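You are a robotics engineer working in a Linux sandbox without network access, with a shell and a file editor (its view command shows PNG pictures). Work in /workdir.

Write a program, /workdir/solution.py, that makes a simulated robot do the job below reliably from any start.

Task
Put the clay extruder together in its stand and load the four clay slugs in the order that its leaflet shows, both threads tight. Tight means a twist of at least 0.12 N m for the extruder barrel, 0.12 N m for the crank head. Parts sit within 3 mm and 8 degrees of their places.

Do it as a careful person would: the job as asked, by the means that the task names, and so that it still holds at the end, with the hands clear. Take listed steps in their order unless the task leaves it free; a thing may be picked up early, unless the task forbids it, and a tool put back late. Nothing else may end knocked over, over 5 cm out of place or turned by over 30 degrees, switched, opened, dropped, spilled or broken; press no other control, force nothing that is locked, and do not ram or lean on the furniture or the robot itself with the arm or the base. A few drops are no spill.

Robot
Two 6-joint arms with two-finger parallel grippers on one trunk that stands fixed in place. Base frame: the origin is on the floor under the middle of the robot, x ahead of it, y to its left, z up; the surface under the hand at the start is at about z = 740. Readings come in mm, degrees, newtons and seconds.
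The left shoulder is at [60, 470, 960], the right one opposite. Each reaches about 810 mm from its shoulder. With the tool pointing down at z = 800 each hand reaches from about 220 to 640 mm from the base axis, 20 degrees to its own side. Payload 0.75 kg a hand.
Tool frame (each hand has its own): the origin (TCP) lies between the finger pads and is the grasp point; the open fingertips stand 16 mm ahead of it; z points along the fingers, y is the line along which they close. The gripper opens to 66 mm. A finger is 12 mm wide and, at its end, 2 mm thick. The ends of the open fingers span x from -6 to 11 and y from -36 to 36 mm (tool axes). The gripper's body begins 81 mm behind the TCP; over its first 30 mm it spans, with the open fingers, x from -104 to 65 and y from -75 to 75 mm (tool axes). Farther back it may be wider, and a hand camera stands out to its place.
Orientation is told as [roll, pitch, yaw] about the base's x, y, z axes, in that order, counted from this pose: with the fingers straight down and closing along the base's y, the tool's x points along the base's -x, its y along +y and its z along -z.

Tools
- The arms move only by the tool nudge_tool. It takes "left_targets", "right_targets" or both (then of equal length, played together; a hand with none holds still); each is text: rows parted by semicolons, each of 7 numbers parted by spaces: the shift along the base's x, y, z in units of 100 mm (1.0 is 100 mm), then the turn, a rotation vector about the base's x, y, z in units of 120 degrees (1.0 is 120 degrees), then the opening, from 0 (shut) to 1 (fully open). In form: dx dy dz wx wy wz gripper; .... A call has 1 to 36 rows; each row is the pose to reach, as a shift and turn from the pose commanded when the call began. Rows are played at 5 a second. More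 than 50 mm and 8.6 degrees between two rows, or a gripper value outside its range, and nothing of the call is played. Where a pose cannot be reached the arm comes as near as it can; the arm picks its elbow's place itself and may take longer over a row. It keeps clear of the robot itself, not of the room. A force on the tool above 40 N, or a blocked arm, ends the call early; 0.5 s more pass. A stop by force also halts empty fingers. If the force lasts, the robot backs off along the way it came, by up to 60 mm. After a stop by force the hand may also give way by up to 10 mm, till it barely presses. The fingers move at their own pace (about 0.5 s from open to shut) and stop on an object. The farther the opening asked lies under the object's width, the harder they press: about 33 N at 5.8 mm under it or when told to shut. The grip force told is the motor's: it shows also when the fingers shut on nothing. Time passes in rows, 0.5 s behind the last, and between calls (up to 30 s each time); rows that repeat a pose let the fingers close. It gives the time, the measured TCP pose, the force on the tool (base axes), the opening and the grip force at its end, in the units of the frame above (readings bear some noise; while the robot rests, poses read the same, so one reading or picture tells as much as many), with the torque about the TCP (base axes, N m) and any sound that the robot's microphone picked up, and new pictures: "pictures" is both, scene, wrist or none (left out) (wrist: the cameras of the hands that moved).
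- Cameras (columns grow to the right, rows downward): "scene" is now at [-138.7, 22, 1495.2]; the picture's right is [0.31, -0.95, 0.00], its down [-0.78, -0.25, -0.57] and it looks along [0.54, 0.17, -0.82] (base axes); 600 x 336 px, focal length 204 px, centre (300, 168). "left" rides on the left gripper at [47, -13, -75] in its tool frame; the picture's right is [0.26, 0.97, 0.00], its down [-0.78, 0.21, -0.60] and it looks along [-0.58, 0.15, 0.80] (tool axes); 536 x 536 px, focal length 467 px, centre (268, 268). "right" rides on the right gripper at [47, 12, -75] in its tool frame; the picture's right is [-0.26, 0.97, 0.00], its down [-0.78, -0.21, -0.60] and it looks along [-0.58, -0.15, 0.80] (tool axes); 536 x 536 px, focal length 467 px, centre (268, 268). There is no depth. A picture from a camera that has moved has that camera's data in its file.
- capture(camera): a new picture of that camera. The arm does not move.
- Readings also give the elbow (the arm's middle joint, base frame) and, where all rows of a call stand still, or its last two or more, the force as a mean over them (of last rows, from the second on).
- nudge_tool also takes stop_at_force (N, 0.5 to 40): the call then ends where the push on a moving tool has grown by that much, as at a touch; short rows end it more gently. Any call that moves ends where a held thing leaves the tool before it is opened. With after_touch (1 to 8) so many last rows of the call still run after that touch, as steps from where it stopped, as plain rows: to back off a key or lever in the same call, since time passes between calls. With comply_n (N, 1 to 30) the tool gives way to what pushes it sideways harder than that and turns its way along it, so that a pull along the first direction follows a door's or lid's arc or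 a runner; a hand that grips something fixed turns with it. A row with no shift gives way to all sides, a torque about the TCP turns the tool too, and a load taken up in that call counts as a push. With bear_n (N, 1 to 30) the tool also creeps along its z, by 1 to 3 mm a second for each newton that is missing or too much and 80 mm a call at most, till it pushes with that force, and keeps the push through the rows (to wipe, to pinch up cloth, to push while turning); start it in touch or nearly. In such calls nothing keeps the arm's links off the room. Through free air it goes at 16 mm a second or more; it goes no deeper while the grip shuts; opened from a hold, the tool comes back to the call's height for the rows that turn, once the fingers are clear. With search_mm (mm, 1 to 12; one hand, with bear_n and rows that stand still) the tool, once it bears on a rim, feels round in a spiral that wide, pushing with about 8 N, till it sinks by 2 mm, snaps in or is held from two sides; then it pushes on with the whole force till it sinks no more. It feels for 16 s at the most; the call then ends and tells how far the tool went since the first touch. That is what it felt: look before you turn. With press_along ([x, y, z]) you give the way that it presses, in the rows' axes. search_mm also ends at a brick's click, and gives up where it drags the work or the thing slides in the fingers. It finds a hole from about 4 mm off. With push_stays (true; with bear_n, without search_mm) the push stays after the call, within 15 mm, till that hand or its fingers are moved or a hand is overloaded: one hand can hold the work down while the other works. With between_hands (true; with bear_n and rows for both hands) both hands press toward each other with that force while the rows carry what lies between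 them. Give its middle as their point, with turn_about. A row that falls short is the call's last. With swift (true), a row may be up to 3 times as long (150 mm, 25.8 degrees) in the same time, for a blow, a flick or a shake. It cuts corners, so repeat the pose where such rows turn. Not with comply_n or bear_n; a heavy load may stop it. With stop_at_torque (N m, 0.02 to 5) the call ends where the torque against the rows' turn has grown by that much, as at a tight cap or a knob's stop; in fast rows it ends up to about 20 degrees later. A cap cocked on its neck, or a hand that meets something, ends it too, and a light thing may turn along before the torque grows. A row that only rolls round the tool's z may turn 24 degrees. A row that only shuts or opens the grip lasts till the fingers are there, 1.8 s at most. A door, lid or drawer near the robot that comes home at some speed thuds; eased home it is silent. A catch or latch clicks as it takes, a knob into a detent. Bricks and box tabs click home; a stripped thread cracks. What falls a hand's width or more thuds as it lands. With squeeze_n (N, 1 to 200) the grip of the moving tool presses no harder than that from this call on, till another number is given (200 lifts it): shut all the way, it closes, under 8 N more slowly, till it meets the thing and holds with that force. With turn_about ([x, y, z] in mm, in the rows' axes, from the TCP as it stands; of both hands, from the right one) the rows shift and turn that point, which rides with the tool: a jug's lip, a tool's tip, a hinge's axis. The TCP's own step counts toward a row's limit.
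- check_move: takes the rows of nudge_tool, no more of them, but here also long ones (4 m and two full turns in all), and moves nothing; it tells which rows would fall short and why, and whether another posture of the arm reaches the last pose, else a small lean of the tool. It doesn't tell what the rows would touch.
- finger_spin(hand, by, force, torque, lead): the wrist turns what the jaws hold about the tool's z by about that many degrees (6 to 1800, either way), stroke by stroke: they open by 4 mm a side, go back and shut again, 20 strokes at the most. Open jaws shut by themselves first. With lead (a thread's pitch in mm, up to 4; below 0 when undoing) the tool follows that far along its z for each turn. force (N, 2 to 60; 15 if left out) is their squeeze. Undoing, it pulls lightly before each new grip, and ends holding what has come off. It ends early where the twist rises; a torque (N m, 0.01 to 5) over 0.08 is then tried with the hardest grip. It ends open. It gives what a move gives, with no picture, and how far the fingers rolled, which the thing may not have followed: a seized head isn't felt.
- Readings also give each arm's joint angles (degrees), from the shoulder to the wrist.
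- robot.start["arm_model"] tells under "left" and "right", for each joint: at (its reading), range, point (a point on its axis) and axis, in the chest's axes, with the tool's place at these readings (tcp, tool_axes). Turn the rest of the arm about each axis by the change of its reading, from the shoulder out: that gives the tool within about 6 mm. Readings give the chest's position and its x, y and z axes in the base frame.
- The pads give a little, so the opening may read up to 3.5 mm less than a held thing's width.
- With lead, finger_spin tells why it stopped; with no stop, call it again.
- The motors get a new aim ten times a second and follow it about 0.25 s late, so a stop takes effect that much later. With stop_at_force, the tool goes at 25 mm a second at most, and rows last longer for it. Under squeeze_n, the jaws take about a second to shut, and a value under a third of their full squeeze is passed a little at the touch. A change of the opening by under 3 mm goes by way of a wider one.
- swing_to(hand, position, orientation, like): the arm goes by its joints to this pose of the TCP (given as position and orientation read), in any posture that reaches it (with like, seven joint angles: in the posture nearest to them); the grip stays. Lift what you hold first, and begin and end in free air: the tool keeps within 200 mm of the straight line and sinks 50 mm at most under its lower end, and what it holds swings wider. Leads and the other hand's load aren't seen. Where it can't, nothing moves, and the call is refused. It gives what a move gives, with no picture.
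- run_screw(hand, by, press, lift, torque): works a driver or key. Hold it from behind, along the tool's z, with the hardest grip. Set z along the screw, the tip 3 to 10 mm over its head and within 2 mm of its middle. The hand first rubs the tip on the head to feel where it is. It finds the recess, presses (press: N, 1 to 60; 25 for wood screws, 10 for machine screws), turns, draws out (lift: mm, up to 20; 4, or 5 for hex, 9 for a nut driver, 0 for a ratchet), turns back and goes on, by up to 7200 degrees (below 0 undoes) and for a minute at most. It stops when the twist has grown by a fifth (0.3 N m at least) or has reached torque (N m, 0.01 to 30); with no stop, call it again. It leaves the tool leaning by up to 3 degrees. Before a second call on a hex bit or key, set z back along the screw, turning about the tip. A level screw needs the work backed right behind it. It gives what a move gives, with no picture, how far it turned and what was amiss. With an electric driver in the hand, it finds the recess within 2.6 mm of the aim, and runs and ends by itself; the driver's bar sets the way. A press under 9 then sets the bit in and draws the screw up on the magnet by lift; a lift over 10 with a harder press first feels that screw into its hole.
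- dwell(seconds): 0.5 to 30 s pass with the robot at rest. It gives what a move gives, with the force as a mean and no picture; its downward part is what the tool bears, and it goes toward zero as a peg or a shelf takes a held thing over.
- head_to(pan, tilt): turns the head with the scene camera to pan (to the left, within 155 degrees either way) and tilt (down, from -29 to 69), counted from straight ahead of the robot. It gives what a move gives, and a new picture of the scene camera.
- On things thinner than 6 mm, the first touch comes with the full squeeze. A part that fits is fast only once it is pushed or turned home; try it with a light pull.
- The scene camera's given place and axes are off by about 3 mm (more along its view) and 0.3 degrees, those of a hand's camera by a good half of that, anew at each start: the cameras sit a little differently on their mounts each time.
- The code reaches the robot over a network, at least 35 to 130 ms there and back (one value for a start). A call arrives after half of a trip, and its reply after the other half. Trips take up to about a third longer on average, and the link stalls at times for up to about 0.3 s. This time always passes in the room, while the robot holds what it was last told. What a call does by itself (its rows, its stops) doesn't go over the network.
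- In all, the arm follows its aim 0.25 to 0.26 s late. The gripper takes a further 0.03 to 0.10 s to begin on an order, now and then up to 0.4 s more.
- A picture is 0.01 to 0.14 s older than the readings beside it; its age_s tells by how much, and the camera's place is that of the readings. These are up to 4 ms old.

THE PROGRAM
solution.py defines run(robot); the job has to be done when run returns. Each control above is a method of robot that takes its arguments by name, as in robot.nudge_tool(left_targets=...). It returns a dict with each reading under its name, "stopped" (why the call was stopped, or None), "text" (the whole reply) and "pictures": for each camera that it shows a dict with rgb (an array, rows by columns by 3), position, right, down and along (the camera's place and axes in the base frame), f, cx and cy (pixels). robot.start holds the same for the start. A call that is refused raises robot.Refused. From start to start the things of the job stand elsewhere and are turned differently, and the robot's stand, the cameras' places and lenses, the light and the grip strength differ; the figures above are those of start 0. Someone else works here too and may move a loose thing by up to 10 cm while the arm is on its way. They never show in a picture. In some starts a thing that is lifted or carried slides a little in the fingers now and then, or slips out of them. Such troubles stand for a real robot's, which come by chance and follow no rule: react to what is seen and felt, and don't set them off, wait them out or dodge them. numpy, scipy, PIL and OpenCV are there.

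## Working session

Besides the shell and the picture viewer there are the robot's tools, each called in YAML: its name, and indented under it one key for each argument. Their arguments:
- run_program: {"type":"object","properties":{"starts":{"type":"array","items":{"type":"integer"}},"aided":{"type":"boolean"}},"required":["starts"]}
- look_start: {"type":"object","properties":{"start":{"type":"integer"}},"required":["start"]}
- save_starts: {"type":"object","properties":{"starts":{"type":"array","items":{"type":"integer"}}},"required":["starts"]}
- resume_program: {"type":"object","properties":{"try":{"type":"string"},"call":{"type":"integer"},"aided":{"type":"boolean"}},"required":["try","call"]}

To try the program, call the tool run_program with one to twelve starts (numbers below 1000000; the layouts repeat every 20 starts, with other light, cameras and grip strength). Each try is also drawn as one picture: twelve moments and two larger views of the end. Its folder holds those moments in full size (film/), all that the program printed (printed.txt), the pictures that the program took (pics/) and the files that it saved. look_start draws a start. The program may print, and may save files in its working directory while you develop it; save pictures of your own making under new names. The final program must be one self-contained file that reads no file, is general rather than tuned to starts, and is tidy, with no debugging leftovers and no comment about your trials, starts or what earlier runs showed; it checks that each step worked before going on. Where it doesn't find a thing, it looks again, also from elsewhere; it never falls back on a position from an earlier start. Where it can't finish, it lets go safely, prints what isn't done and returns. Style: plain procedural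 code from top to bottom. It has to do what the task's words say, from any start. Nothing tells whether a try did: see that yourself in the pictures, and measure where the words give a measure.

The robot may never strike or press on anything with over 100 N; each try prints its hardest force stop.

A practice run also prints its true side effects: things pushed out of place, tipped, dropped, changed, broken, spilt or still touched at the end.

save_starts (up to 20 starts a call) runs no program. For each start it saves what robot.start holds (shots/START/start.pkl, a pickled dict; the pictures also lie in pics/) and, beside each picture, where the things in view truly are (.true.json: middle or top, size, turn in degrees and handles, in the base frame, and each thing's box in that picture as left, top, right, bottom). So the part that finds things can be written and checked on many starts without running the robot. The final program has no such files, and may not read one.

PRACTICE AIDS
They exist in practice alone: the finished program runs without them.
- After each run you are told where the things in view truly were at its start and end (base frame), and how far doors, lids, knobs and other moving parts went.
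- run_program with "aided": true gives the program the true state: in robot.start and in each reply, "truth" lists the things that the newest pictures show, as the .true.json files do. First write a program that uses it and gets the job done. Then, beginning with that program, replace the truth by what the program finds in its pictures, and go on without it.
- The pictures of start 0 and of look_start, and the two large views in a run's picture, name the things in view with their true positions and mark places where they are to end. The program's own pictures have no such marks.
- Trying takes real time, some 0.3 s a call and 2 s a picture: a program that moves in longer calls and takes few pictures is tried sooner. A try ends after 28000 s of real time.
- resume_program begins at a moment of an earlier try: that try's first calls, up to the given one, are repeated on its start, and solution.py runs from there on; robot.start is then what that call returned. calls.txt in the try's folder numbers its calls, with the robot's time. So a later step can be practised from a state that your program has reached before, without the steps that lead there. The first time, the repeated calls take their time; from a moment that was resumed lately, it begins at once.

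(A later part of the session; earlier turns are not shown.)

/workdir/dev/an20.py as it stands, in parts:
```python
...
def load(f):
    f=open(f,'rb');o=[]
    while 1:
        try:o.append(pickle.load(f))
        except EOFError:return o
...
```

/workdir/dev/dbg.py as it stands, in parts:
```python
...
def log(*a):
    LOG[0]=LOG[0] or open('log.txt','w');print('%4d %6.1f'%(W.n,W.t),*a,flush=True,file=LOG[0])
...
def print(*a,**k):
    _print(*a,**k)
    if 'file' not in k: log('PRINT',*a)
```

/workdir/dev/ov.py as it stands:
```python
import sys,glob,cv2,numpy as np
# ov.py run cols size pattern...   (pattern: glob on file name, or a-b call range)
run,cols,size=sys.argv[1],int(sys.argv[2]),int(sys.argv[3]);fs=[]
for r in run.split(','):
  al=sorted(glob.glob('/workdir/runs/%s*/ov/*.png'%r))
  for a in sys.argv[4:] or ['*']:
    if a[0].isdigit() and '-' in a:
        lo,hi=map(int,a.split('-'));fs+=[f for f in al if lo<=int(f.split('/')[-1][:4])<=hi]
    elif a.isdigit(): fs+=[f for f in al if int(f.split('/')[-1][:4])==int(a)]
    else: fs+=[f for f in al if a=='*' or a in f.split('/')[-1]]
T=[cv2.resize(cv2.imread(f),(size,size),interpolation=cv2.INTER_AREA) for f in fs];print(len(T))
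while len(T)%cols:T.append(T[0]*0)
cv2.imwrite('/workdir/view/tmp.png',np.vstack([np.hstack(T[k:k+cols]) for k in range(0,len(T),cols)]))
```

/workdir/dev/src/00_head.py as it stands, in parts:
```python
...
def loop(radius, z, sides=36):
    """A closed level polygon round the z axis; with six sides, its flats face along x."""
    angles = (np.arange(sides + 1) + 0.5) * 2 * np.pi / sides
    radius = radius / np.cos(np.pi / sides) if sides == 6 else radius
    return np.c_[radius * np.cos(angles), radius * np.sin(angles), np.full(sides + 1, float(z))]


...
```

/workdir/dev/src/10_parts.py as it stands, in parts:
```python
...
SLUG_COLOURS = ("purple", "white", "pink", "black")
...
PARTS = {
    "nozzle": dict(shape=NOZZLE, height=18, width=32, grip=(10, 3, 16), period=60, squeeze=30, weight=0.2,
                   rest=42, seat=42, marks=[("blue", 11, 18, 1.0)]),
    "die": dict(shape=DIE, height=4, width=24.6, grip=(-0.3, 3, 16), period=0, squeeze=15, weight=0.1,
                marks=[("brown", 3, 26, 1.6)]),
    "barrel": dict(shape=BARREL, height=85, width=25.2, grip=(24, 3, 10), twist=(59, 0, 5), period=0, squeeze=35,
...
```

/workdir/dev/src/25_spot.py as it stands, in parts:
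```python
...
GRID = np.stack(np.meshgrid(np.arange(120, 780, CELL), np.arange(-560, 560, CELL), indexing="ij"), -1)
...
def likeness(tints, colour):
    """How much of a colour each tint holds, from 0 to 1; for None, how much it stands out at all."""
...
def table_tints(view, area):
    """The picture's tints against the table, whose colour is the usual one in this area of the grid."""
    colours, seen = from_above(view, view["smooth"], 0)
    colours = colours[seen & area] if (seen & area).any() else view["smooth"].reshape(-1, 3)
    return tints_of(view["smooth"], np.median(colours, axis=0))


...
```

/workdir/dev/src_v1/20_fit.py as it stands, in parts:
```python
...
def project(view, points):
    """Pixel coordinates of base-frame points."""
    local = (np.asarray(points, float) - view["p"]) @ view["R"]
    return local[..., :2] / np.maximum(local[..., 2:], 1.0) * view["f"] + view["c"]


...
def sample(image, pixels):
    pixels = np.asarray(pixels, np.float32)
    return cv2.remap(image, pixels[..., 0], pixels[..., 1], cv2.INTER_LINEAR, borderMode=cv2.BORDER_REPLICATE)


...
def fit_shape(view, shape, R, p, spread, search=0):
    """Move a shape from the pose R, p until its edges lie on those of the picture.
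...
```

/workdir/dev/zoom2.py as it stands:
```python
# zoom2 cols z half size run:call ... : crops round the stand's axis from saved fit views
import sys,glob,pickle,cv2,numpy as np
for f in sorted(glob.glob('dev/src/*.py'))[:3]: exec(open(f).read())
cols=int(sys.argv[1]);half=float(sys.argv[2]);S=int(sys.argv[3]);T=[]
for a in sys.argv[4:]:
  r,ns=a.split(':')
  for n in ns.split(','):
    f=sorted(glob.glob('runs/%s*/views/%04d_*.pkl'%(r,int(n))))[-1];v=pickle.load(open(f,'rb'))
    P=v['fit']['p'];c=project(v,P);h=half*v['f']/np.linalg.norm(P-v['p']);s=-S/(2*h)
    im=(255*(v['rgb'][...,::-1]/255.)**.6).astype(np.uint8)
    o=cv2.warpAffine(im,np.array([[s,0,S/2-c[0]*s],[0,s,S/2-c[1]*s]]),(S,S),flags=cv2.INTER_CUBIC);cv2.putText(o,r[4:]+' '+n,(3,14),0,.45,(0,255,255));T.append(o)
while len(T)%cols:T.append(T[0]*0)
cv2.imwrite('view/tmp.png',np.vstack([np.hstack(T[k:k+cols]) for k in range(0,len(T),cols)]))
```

```bash
cd /workdir && cat > dev/an30.py <<'EOF'
import sys,glob,pickle,re,cv2,numpy as np
for f in sorted(glob.glob('dev/src/*.py'))[:4]: exec(open(f).read())
np.set_printoptions(precision=2,suppress=True,linewidth=200)
area=np.abs(GRID-[420,0]).max(2)<250
rows=[]
for run in sys.argv[1:]:
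  for d in sorted(glob.glob('runs/%s*'%run)):
    marks=[]
    for l in open(d+'/log.txt'):
        m=re.match(r'\s*(\d+)\s+[\d.]+ (locate|pick)\s+(?:left |right )?(\w+)',l)
        if m: marks.append((int(m.group(1)),m.group(2),m.group(3)))
    best={}
    for f in sorted(glob.glob(d+'/views/*.pkl')):
        n=int(f.split('/')[-1][:4]);mk=[m for m in marks if m[0]<n]
        if not mk or mk[-1][2] not in SLUG_COLOURS+('piston',): continue
        v=pickle.load(open(f,'rb'))
        if v.get('who')!='fit_part': continue
        h=np.vstack(v['shape']['solids'])[:,2].max()
        if h>17: continue
        name=mk[-1][2];v['smooth']=cv2.GaussianBlur(v['rgb'].astype(np.float32),(0,0),0.6)
        fit=fit_shape(v,PARTS[name]['shape'],v['fit']['R'],v['fit']['p'],[4,4,2.5,.5,.5,0],0)
        if fit['share']<0.55: continue
        tints=table_tints(v,area)
        pts=np.vstack([loop(r,z,12) for r in (2,5) for z in (4,8,12)])+fit['p']
        t=sample(tints,project(v,pts)[None])[0]
        lk=[likeness(t,c).mean() for c in SLUG_COLOURS+('brass',)]
        rows.append((name,d[5:],n,mk[-1][1],fit['share'],fit['count'],np.median(t,0),np.array(lk),fit['p']))
for r in sorted(rows,key=lambda r:(r[0],r[4])): print('%s %s %d %s %.2f %d'%r[:6],r[6],r[7],r[8].round())
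EOF
python3 dev/an30.py 019 021 | awk '{c[$1]++; if (c[$1]<=14) print}'
```

```text
black 021_start100 396 locate 0.55 35 [-0.14  0.04 -0.22] [0.03 0.   0.   0.31 0.  ] [469. -15. 739.]
black 021_start116 409 locate 0.56 37 [ 0.05  0.06 -0.09] [0.12 0.   0.09 0.19 0.01] [469. -13. 740.]
black 021_start100 390 locate 0.57 42 [ 0.08  0.09 -0.4 ] [0.07 0.   0.05 0.57 0.01] [514. 137. 741.]
black 021_start116 374 locate 0.57 39 [ 0.04  0.01 -0.07] [0.04 0.05 0.05 0.19 0.04] [643. 234. 742.]
black 019_start3 433 locate 0.58 19 [ 0.06  0.12 -0.52] [0.02 0.   0.02 0.73 0.  ] [ 650. -140.  741.]
black 021_start100 403 locate 0.59 31 [ 0.08  0.06 -0.23] [0.06 0.09 0.06 0.27 0.01] [594. 209. 742.]
black 021_start100 394 locate 0.59 33 [ 0.03  0.01 -0.06] [0.05 0.05 0.05 0.19 0.03] [586.  63. 741.]
black 021_start100 406 locate 0.62 35 [ 0.11  0.08 -0.19] [0.11 0.03 0.1  0.28 0.01] [590.  89. 741.]
black 021_start116 387 locate 0.70 55 [ 0.08  0.11 -0.42] [0.06 0.   0.04 0.59 0.  ] [380. 321. 739.]
black 021_start116 409 locate 0.70 46 [ 0.1   0.12 -0.45] [0.08 0.   0.07 0.45 0.  ] [467. -55. 739.]
black 021_start116 385 locate 0.72 58 [ 0.11  0.1  -0.08] [0.15 0.07 0.14 0.1  0.  ] [398. 295. 739.]
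black 021_start100 394 locate 0.82 17 [ 0.1   0.1  -0.43] [0.05 0.   0.05 0.59 0.  ] [512. 101. 740.]
black 019_start11 413 locate 0.83 53 [ 0.11  0.16 -0.37] [0.09 0.   0.07 0.39 0.  ] [230. -97. 737.]
black 019_start11 405 locate 0.85 53 [ 0.11  0.16 -0.37] [0.09 0.   0.07 0.39 0.  ] [230. -96. 737.]
pink 021_start116 346 locate 0.84 29 [ 0.98  0.65 -0.18] [0.01 0.   0.92 0.   0.  ] [ 510. -270.  740.]
pink 019_start2 377 locate 0.96 53 [ 1.01  0.66 -0.11] [0.   0.   0.98 0.   0.  ] [298. 239. 738.]
pink 019_start11 373 locate 0.98 52 [ 1.    0.67 -0.06] [0.   0.   0.92 0.   0.  ] [296.  96. 737.]
pink 021_start100 369 locate 0.98 52 [ 0.96  0.64 -0.05] [0.   0.   0.92 0.   0.  ] [254. -63. 737.]
pink 019_start11 376 pick 0.99 121 [ 0.94  0.6  -0.11] [0.   0.   0.97 0.   0.  ] [298.  95. 742.]
pink 019_start3 410 pick 0.99 121 [ 0.94  0.6  -0.16] [0.   0.   0.95 0.   0.  ] [286. -95. 741.]
pink 019_start2 379 pick 0.99 124 [ 1.03  0.64 -0.06] [0.   0.   0.93 0.   0.  ] [298. 239. 741.]
pink 021_start100 371 pick 0.99 125 [ 0.95  0.61 -0.16] [0.   0.   0.97 0.   0.  ] [255. -64. 740.]
pink 019_start3 408 locate 1.00 52 [ 0.98  0.65 -0.06] [0.   0.   0.92 0.   0.  ] [286. -95. 739.]
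pink 021_start116 346 locate 1.00 52 [ 0.99  0.66 -0.11] [0.   0.   0.97 0.   0.  ] [343.  85. 738.]
pink 021_start116 348 pick 1.00 127 [ 0.99  0.66 -0.11] [0.   0.   0.97 0.   0.  ] [341.  84. 742.]
piston 019_start2 438 locate 0.89 54 [ 0.36 -0.69 -0.13] [0.   0.   0.   0.   0.46] [407. -70. 742.]
piston 021_start100 452 pick 0.91 118 [ 0.36 -0.75 -0.33] [0.   0.   0.   0.   0.93] [265.  86. 741.]
piston 019_start3 458 locate 0.93 54 [ 0.36 -0.68 -0.16] [0.   0.   0.   0.   0.54] [523. 127. 740.]
piston 019_start2 441 pick 0.93 109 [ 0.34 -0.74 -0.26] [0.   0.   0.   0.01 0.65] [412. -71. 741.]
piston 019_start3 460 pick 0.95 117 [ 0.38 -0.76 -0.21] [0.   0.   0.   0.   0.58] [522. 126. 742.]
piston 021_start116 460 pick 0.97 108 [ 0.22 -0.8  -0.28] [0.  0.  0.  0.  0.6] [ 367. -150.  740.]
piston 021_start100 450 locate 0.98 52 [ 0.36 -0.73 -0.24] [0.   0.   0.   0.   0.76] [267.  86. 739.]
piston 021_start116 458 locate 1.00 50 [ 0.32 -0.71 -0.15] [0.   0.   0.   0.   0.54] [ 367. -149.  740.]
purple 019_start11 311 locate 0.66 35 [-0.09  0.35 -0.27] [0.12 0.04 0.05 0.04 0.  ] [ 412. -112.  737.]
purple 019_start11 311 locate 0.78 24 [ 0.35  0.89 -0.19] [0.81 0.   0.05 0.   0.  ] [ 341. -412.  740.]
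purple 021_start100 286 pick 0.95 127 [ 0.37  0.87 -0.13] [0.8  0.   0.06 0.   0.  ] [ 380. -149.  741.]
purple 021_start100 284 locate 0.96 52 [ 0.37  0.91 -0.08] [0.7  0.   0.04 0.   0.  ] [ 380. -148.  737.]
purple 019_start11 311 locate 0.98 52 [ 0.39  0.92 -0.09] [0.68 0.   0.05 0.   0.  ] [277.  32. 738.]
purple 021_start111 1108 locate 0.98 53 [ 0.39  0.92 -0.09] [0.69 0.   0.04 0.   0.  ] [276.  29. 738.]
purple 019_start3 355 locate 0.98 54 [ 0.37  0.92 -0.13] [0.8  0.   0.04 0.   0.  ] [342. 187. 738.]
purple 021_start116 287 pick 0.98 115 [ 0.33  0.87 -0.23] [0.91 0.   0.04 0.   0.  ] [580.  50. 741.]
purple 019_start3 357 pick 0.98 123 [ 0.37  0.9  -0.25] [0.94 0.   0.04 0.   0.  ] [342. 188. 741.]
purple 019_start2 315 pick 0.98 124 [ 0.37  0.92 -0.09] [0.7  0.   0.04 0.   0.  ] [420. 254. 742.]
purple 019_start11 314 pick 0.99 124 [ 0.35  0.89 -0.15] [0.87 0.   0.04 0.   0.  ] [278.  31. 743.]
purple 021_start111 1111 pick 0.99 119 [ 0.34  0.87 -0.16] [0.9  0.   0.05 0.   0.  ] [278.  29. 743.]
purple 019_start2 313 locate 1.00 53 [ 0.37  0.92 -0.11] [0.75 0.   0.04 0.   0.  ] [420. 253. 738.]
purple 021_start116 285 locate 1.00 50 [ 0.38  0.92 -0.11] [0.75 0.   0.04 0.   0.  ] [581.  50. 739.]
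white 019_start11 343 locate 0.55 31 [ 0.07  0.07 -0.15] [0.12 0.   0.1  0.25 0.03] [525.  77. 742.]
white 019_start11 343 locate 0.72 29 [0.09 0.11 0.41] [0.02 0.8  0.04 0.   0.  ] [559.  82. 738.]
white 019_start3 386 pick 0.76 112 [ 0.07  0.06 -0.11] [0.09 0.19 0.09 0.12 0.01] [613.  28. 741.]
white 021_start100 329 locate 0.82 29 [0.1  0.14 0.04] [0.14 0.2  0.13 0.07 0.  ] [ 570. -204.  742.]
white 019_start11 345 pick 0.92 127 [0.12 0.11 0.37] [0.01 0.97 0.03 0.   0.  ] [ 278. -105.  743.]
white 019_start2 343 pick 0.93 122 [0.1  0.1  0.33] [0.01 0.99 0.03 0.   0.  ] [449. 206. 742.]
white 021_start100 331 pick 0.94 120 [ 0.09  0.08 -0.05] [0.13 0.01 0.13 0.08 0.  ] [366. 126. 740.]
white 021_start116 323 pick 0.95 126 [0.13 0.05 0.23] [0.02 0.65 0.07 0.   0.  ] [293. 191. 742.]
white 019_start11 343 locate 0.95 53 [0.08 0.07 0.35] [0.   0.91 0.02 0.   0.  ] [ 277. -104.  739.]
white 021_start100 329 locate 0.96 53 [0.11 0.09 0.2 ] [0.05 0.59 0.08 0.01 0.  ] [367. 127. 739.]
white 021_start116 321 locate 0.96 52 [0.1  0.09 0.2 ] [0.04 0.64 0.07 0.   0.  ] [294. 192. 738.]
white 019_start3 384 locate 0.97 52 [0.11 0.09 0.25] [0.05 0.59 0.08 0.03 0.  ] [613.  28. 740.]
white 019_start2 341 locate 0.98 54 [0.11 0.09 0.27] [0.02 0.87 0.05 0.   0.  ] [449. 205. 738.]
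```

```bash
cd /workdir && for r in 021_start100 021_start116; do echo == $r; grep -h 'rings\|check_inside\|poke' runs/$r/log.txt | cut -c1-120; done; grep -h 'fit measure_load' runs/021_start100/log.txt | cut -c1-140 | head -30
```

```text
== 021_start100
  88  262.6 check_inside  right die
  90  268.5   rings 0.63 003654421000000100000000000000000000000000
 306  633.7 check_inside  right purple
 308  639.6   rings 0.04 000000000000000000000000000000000000000000
 308  639.6 poke  right
 325  679.2   rings 0.94 100000000000000000233432110000002588997521
 346  726.6 check_inside  left white
 348  733.5   rings 0.09 000000000000000000000000000000000000000000
 348  733.5 poke  left
 365  774.3   rings 0.71 000000000001334532113567544222222444433331
 384  823.8 check_inside  right pink
 386  829.7   rings 0.49 112222111122344332234444321000011111111111
 429  927.1 check_inside  left black
 431  933.9   rings 0.11 101000100000000000000000000000000000000000
 431  933.9 poke  left
 446  969.8   rings 0.48 421112333222112222322221000000000000010011
 467 1019.4 check_inside  left piston
 469 1026.1   rings 0.58 422221133442100123334544320000001121121100
== 021_start116
  84  246.6 check_inside  right die
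  86  254.8   rings 0.70 404665442100000000000000000000000000000000
 315  654.7 check_inside  left purple
 317  661.3   rings 0.53 111000000000000122334422112223343233555543
 340  713.9 check_inside  left white
 342  720.2   rings 0.66 000000001112332233555556544332223445443322
 368  774.8 check_inside  left pink
 370  781.2   rings 0.63 101111112346563344443222443321111111111111
 438  932.4 check_inside  left black
 440  938.9   rings 0.11 110000000001000000000000000000000000000000
 440  938.9 poke  left
 454  972.3   rings 0.60 322244211223565432100000000000111111111111
 474 1020.5 check_inside  right piston
 476 1028.7   rings 0.36 333223322211100110000011111111111111111111
  45  178.8   fit measure_load share 0.86 n 246 p [ 1.5 -0.2 16. ] r [  38.9 -143.4  -11. ] sd [0.1 0.1 0.2 0.3 0.2 0.3] from [ 1.7 -0.  15.
  47  184.9   fit measure_load share 0.88 n 244 p [ 1.8 -0.1 15.7] r [  38.8 -143.3  -11. ] sd [0.1 0.1 0.2 0.3 0.2 0.3] from [ 1.5 -0.2 16.
  49  189.0   fit measure_load share 0.86 n 244 p [ 1.9 -0.1 15.6] r [  38.8 -143.3  -11.1] sd [0.1 0.1 0.2 0.3 0.2 0.3] from [ 1.8 -0.1 15.
  79  243.8   fit measure_load share 0.98 n 82 p [ 5.3 -0.  13.5] r [  44.3 -171.5   -0.8] sd [0.3 0.1 0.5 0.6 1.1 0.7] from [ 3.8  0.  16.2
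  81  250.6   fit measure_load share 0.94 n 82 p [ 5.6  0.  13. ] r [  43.9 -170.1   -1.7] sd [0.3 0.1 0.5 0.6 1.1 0.7] from [ 5.3 -0.  13.5
  83  255.4   fit measure_load share 0.88 n 82 p [ 5.5 -0.  13.3] r [  43.9 -170.2   -1.5] sd [0.3 0.1 0.5 0.6 1.1 0.7] from [ 5.6  0.  13. 
 102  297.9   fit measure_load share 0.73 n 233 p [3.2 0.1 8.4] r [  49.2 -166.9   -2. ] sd [0.1 0.  0.1 0.1 0.1 0.6] from [ 2.7 -0.2  8.7]
 104  303.9   fit measure_load share 0.73 n 235 p [3.3 0.1 8.4] r [  48.9 -166.8   -2. ] sd [0.1 0.  0.1 0.1 0.1 0.6] from [3.2 0.1 8.4]
 106  306.9   fit measure_load share 0.70 n 234 p [3.3 0.1 8.4] r [  48.7 -166.9   -2. ] sd [0.1 0.  0.1 0.1 0.1 0.7] from [3.3 0.1 8.4]
 291  608.7   fit measure_load share 1.00 n 94 p [ 4.3 -0.6 14.3] r [  66.4 -159.8   -4.3] sd [0.1 0.1 0.3 0.5 0.4 0.7] from [ 4.2 -0.  14.9
 293  615.8   fit measure_load share 0.99 n 95 p [ 4.5 -0.6 14.1] r [  66.2 -159.3   -4.6] sd [0.1 0.1 0.3 0.5 0.4 0.7] from [ 4.3 -0.6 14.3
 295  618.8   fit measure_load share 0.98 n 95 p [ 4.6 -0.5 13.9] r [  66.1 -159.2   -4.6] sd [0.1 0.1 0.3 0.5 0.4 0.7] from [ 4.5 -0.6 14.1
 337  708.4   fit measure_load share 0.94 n 85 p [ 2.1  0.4 15.6] r [ -25.7 -158.     4.6] sd [0.2 0.1 0.4 0.6 0.5 0.7] from [ 2.4  0.  16.5
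 339  715.5   fit measure_load share 0.86 n 88 p [ 2.6  0.5 15.6] r [ -27.1 -166.6    3.3] sd [0.2 0.1 0.4 0.5 0.5 0.7] from [ 2.1  0.4 15.6
 341  718.9   fit measure_load share 1.00 n 89 p [ 3.   0.4 14.9] r [ -27.4 -168.9    3.3] sd [0.2 0.1 0.3 0.5 0.5 0.7] from [ 2.6  0.5 15.6
 376  806.9   fit measure_load share 1.00 n 91 p [ 3.5 -0.6 16. ] r [ 115.7 -127.6   -9.5] sd [0.2 0.1 0.3 0.5 0.5 0.7] from [ 4.3 -0.  16.2
 378  814.6   fit measure_load share 0.99 n 94 p [ 3.8 -0.6 15.6] r [ 117.  -129.2   -7.1] sd [0.1 0.1 0.3 0.5 0.4 0.7] from [ 3.5 -0.6 16. 
 380  818.1   fit measure_load share 0.99 n 94 p [ 4.1 -0.5 15.1] r [ 116.6 -128.7   -7.9] sd [0.1 0.1 0.3 0.5 0.4 0.7] from [ 3.8 -0.6 15.6
 413  900.9   fit measure_load share 1.00 n 87 p [ 2.7  0.5 14.7] r [ -45.3 -161.     5.3] sd [0.2 0.1 0.3 0.5 0.5 0.7] from [ 2.7 -0.  16.1
 415  908.3   fit measure_load share 0.99 n 87 p [ 2.8  0.5 14.6] r [ -45.2 -160.8    5.2] sd [0.2 0.1 0.3 0.5 0.5 0.7] from [ 2.7  0.5 14.7
 418  912.6   fit measure_load share 1.00 n 88 p [ 2.4  0.6 15.3] r [ -45.4 -161.3    4.8] sd [0.2 0.1 0.3 0.5 0.5 0.7] from [ 2.8  0.5 14.6
 457 1000.4   fit measure_load share 0.97 n 91 p [ 3.9  0.3 15.5] r [ -98.9 -137.2   11.5] sd [0.2 0.1 0.3 0.5 0.4 0.7] from [ 4.3 -0.1 15.6
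 459 1008.0   fit measure_load share 0.98 n 91 p [ 4.2  0.3 15.1] r [ -98.8 -136.9   11.5] sd [0.2 0.1 0.3 0.5 0.4 0.7] from [ 3.9  0.3 15.5
 461 1010.9   fit measure_load share 0.98 n 90 p [ 4.4  0.2 14.7] r [ -98.5 -136.5   11.7] sd [0.2 0.1 0.3 0.5 0.4 0.7] from [ 4.2  0.3 15.1
 481 1058.7   fit measure_load share 0.87 n 292 p [ 2.4  0.1 10.2] r [-120.7 -120.4   13. ] sd [0.1 0.  0.1 0.1 0.1 0.1] from [ 2.8  0.1 10.
 483 1065.7   fit measure_load share 0.85 n 293 p [ 2.5  0.1 10.3] r [-120.6 -120.4   13.2] sd [0.1 0.  0.1 0.1 0.1 0.1] from [ 2.4  0.1 10.
 486 1070.4   fit measure_load share 0.84 n 291 p [ 2.5  0.1 10.2] r [-120.6 -120.4   13.1] sd [0.1 0.  0.1 0.1 0.1 0.1] from [ 2.5  0.1 10.
```

```bash
cd /workdir && python3 dev/ov.py 021_start100,021_start116 6 260 measure_mouth; grep -h 'recognise' runs/021_start100/log.txt runs/021_start116/log.txt -B4 | grep 'recognise\|fit_part' | cut -c1-110 | grep -B2 'recognise.*\(nozzle\|die\|barrel\|crank\)' | head -70
```

```text
38
  30  124.0   fit fit_part share 0.60 n 136 p [537.   20.1 739.8] r [ 0.1 -0.1 -2.8] sd [1.  1.  1.3 0.3 0.3 0
  30  124.0   fit fit_part share 0.33 n 64 p [461.    7.5 740.3] r [-0.   0.1 15. ] sd [1.3 2.  2.3 0.4 0.4 1.
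  30  124.0   recognise   crank -> (R[ 0.2  0.3 54.6] [481.7 142.5 738. ])
--
  33  143.2   fit fit_part share 0.93 n 145 p [ 549.8 -154.2  742. ] r [ 0.2  0.3 -0. ] sd [0.6 0.3 1.  0.2 0.
  33  143.2   fit fit_part share 0.13 n 140 p [ 420.6 -126.6  740.1] r [-0.  0. -0.] sd [0.7 1.2 2.1 0.5 0.5 0
  33  143.2   recognise   barrel -> (R[ 0.2  0.3 -0. ] [ 549.7 -154.2  742.1])
  36  156.2   fit fit_part share 0.86 n 126 p [538.1  18.  739.3] r [-0.1 -0.1 19.9] sd [0.6 0.4 1.2 0.5 0.5 1
  36  156.2   fit fit_part share 0.55 n 103 p [483.2 138.5 741.6] r [ 0.  -0.1 19.2] sd [0.6 0.4 1.6 0.5 0.5 1
  36  156.2   recognise   nozzle -> (R[-0.1 -0.1 19.9] [538.1  18.  739.3])
  69  227.0   fit fit_part share 0.81 n 39 p [ 499.1 -228.8  754.5] r [-0.  0.  0.] sd [1.3 0.4 2.  0.5 0.5 0.
  69  227.0   fit fit_part share 0.43 n 33 p [ 540.6 -161.1  754.7] r [ 0. -0.  0.] sd [1.9 1.2 2.3 0.5 0.5 0.
  69  227.0   recognise   die -> (R[-0.  0.  0.] [ 499.1 -228.8  754.5])
--
  94  282.6   fit fit_part share 0.94 n 147 p [ 549.7 -154.3  742.3] r [ 0.2  0.2 -0. ] sd [0.6 0.3 1.  0.2 0.
  94  282.6   fit fit_part share 0.14 n 130 p [ 419.3 -126.7  739.6] r [ 0. -0.  0.] sd [0.7 1.2 2.1 0.5 0.5 0
  94  282.6   recognise   barrel -> (R[ 0.2  0.3 -0. ] [ 549.8 -154.3  742.1])
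--
 473 1040.9   fit fit_part share 0.39 n 53 p [456.3  15.9 740.5] r [ 0.   0.1 27.7] sd [1.2 1.8 2.3 0.4 0.4 1.
 473 1040.9   fit fit_part share 0.26 n 58 p [438.9  43.  740.1] r [ 0.  -0.  37.3] sd [1.1 1.2 2.  0.5 0.5 1.
 473 1040.9   recognise   crank -> (R[ 0.1  0.2 54.7] [481.7 142.3 738. ])
  30  118.1   fit fit_part share 0.97 n 148 p [375.3 327.8 738.5] r [  0.3   0.1 122.5] sd [0.6 0.2 1.  0.2 0.
  30  118.1   fit fit_part share 0.40 n 72 p [426.8 137.9 740. ] r [  0.1  -0.1 124.3] sd [1.8 1.6 1.8 0.4 0.5
  30  118.1   recognise   crank -> (R[  0.3   0.1 122.5] [375.3 327.8 738.5])
--
  32  132.1   fit fit_part share 0.94 n 148 p [373.   23.8 742.2] r [ 0.1 -0.1  0. ] sd [0.5 0.4 1.  0.3 0.3 0
  32  132.1   fit fit_part share 0.37 n 102 p [ 367.2 -229.8  741.9] r [ 0.1 -0.1  0. ] sd [1.  2.7 1.6 0.5 0.
  32  132.1   recognise   barrel -> (R[ 0.1 -0.1  0. ] [373.1  23.8 742.1])
  35  144.6   fit fit_part share 0.95 n 115 p [576.  -35.  739.9] r [ 0.1 -0.  -8.5] sd [0.9 0.5 1.2 0.4 0.4 1
  35  144.6   recognise   nozzle -> (R[ 0.1 -0.  -8.5] [576.  -35.  739.9])
  62  203.0   fit fit_part share 0.97 n 38 p [ 523.2 -128.6  753.1] r [-0.   0.1  0. ] sd [1.3 0.6 2.  0.5 0.5
  62  203.0   recognise   die -> (R[-0.   0.1  0. ] [ 523.2 -128.6  753.1])
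--
  90  271.5   fit fit_part share 0.93 n 148 p [373.5  24.  741.6] r [ 0.1 -0.  -0. ] sd [0.5 0.4 1.  0.2 0.3 0
  90  271.5   fit fit_part share 0.37 n 107 p [ 367.  -230.1  741.3] r [ 0.1 -0.1 -0. ] sd [1.  2.7 1.6 0.5 0.
  90  271.5   recognise   barrel -> (R[ 0.1 -0.  -0. ] [373.5  24.  741.6])
--
 480 1041.3   fit fit_part share 0.77 n 42 p [523.2  55.1 739.8] r [ 0.  -0.1 47.8] sd [2.4 2.3 2.1 0.5 0.5 1.
 480 1041.3   fit fit_part share 0.41 n 120 p [435.6 145.2 740.1] r [ 0.2  0.  55.8] sd [1.2 1.2 1.4 0.4 0.4 0
 480 1041.3   recognise   crank -> (R[  0.2   0.1 122.4] [375.7 327.7 738.4])
```

```bash
cd /workdir && python3 dev/zoom2.py 6 20 220 021_start100:90,325,365,386,446,469 021_start116:86,317,342,370,454,476
```

```text
(no output)
```

View /workdir/view/tmp.png

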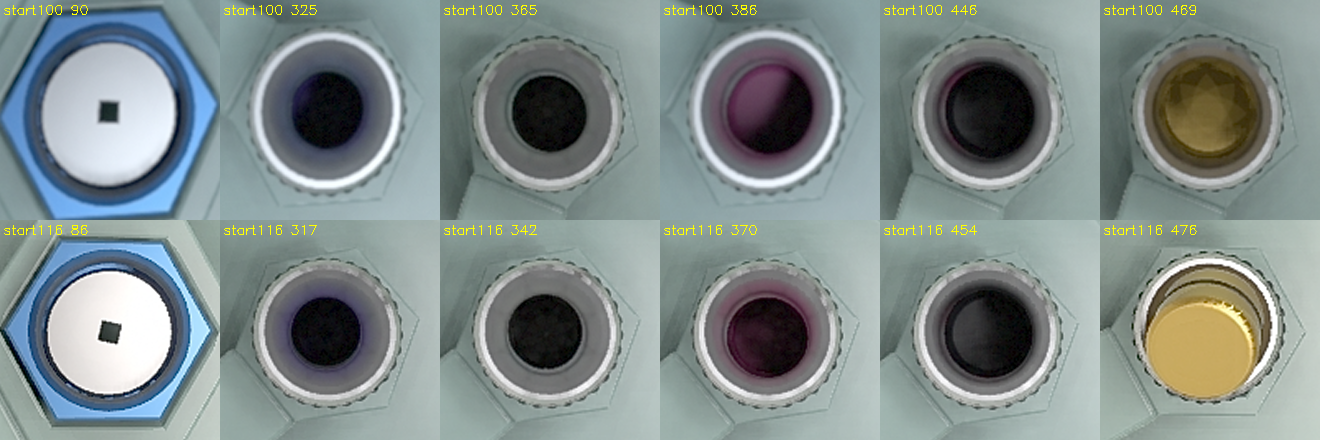

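```bash
cd /workdir && grep -h 'measure_seat' runs/021_start100/log.txt runs/021_start116/log.txt | cut -c1-150; ls runs/021_start100/pics | tail -5; ls runs/021_start100/views | tail -4; python3 - <<'EOF'
import pickle,glob,cv2,numpy as np
T=[]
for r,ns in (('021_start100',(378,415,459,'last')),('021_start116',(None,None,None,'last'))):
    fs=sorted(glob.glob('/workdir/runs/%s/views/*.pkl'%r))
    for n in ns:
        if n is None: continue
        f=fs[-1] if n=='last' else [x for x in fs if int(x.split('/')[-1][:4])==n][-1]
        v=pickle.load(open(f,'rb'));T.append(np.ascontiguousarray(v['rgb'][::-1,::-1,::-1]))
T.append(T[0]*0)
cv2.imwrite('/workdir/view/tmp.png',np.vstack([np.hstack(T[:3]),np.hstack(T[3:6])]))
EOF
```

```text
  65  212.6   fit measure_seat share 0.90 n 426 p [423.7 -11.  781.9] r [-0.1  0.1  0.6] sd [0.1 0.1 0.2 0.1 0.1 0.1] from [423.3 -10.7 781.6]
  65  212.6   fit measure_seat share 0.86 n 118 p [423.7 -11.  781.8] r [-0.1  0.7 59.9] sd [0.2 0.2 0.2 0.5 0.5 1.6] from [423.7 -11.  781.9]
  65  212.6   measure_seat  right nozzle -> ((R[-0.1  0.7 59.9] [423.7 -11.  781.8]) -0.12 0.54)
 280  583.9   fit measure_seat share 0.92 n 456 p [423.4 -11.3 791.2] r [-0.2  0.5 -3.2] sd [0.1 0.1 0.2 0.1 0.1 0.1] from [423.3 -10.7 791.1]
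 280  583.9   fit measure_seat share 0.85 n 197 p [423.3 -11.3 791.6] r [ 1.2 -1.1 -3.2] sd [0.2 0.2 0.3 0.2 0.3 0. ] from [423.4 -11.3 791.2]
 280  583.9   measure_seat  right barrel -> ((R[ 1.2 -1.1 -3.2] [423.3 -11.3 791.6]) 0.39 2.10)
 674 1395.9   fit measure_seat share 0.81 n 452 p [421.8 -11.  865.1] r [ 0.7  0.  26.4] sd [0.3 0.2 0.4 0.1 0.1 0.2] from [423.3 -10.7 865.6]
 674 1395.9   fit measure_seat share 0.91 n 235 p [422.1 -11.  865.1] r [ 0.2  0.2 34.5] sd [0.2 0.1 0.2 0.2 0.3 0.4] from [421.8 -11.  865.1]
 674 1395.9   measure_seat  right crank -> ((R[ 0.2  0.2 34.5] [422.1 -11.  865.1]) 0.01 0.54)
  58  187.7   fit measure_seat share 0.96 n 421 p [480.   84.4 781. ] r [ 0.3 -0.6 -0.3] sd [0.1 0.1 0.2 0.1 0.1 0.1] from [479.4  84.3 781.5]
  58  187.7   fit measure_seat share 0.92 n 116 p [480.   84.4 781.3] r [ 0.2 -0.8 58.3] sd [0.2 0.2 0.2 0.6 0.5 1.6] from [480.   84.4 781. ]
  58  187.7   measure_seat  right nozzle -> ((R[ 0.2 -0.8 58.3] [480.   84.4 781.3]) 0.26 0.24)
 281  589.0   fit measure_seat share 0.93 n 474 p [480.   84.1 790. ] r [ -0.   -0.4 -36. ] sd [0.1 0.1 0.2 0.1 0.1 0.1] from [479.4  84.3 791. ]
 281  589.0   fit measure_seat share 0.81 n 193 p [479.9  84.1 792.1] r [ -0.9  -3.2 -36. ] sd [0.2 0.2 0.3 0.2 0.3 0. ] from [480.   84.1 790. ]
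 281  589.0   measure_seat  left barrel -> ((R[ -0.9  -3.2 -36. ] [479.9  84.1 792.1]) 2.11 2.90)
 688 1411.6   fit measure_seat share 0.90 n 447 p [478.1  85.1 864.6] r [ -0.7   0.  122.1] sd [0.3 0.2 0.4 0.1 0.1 0.1] from [479.4  84.3 865.5]
 688 1411.6   fit measure_seat share 0.94 n 235 p [478.2  84.9 865.2] r [ -0.    0.2 124.4] sd [0.2 0.1 0.2 0.2 0.2 0.3] from [478.1  85.1 864.6]
 688 1411.6   measure_seat  left crank -> ((R[ -0.    0.2 124.4] [478.2  84.9 865.2]) 0.67 0.56)
683_right.png
712_right.json
712_right.png
724_right.json
724_right.png
0634_129.pkl
0662_130.pkl
0674_131.pkl
0674_132.pkl
```

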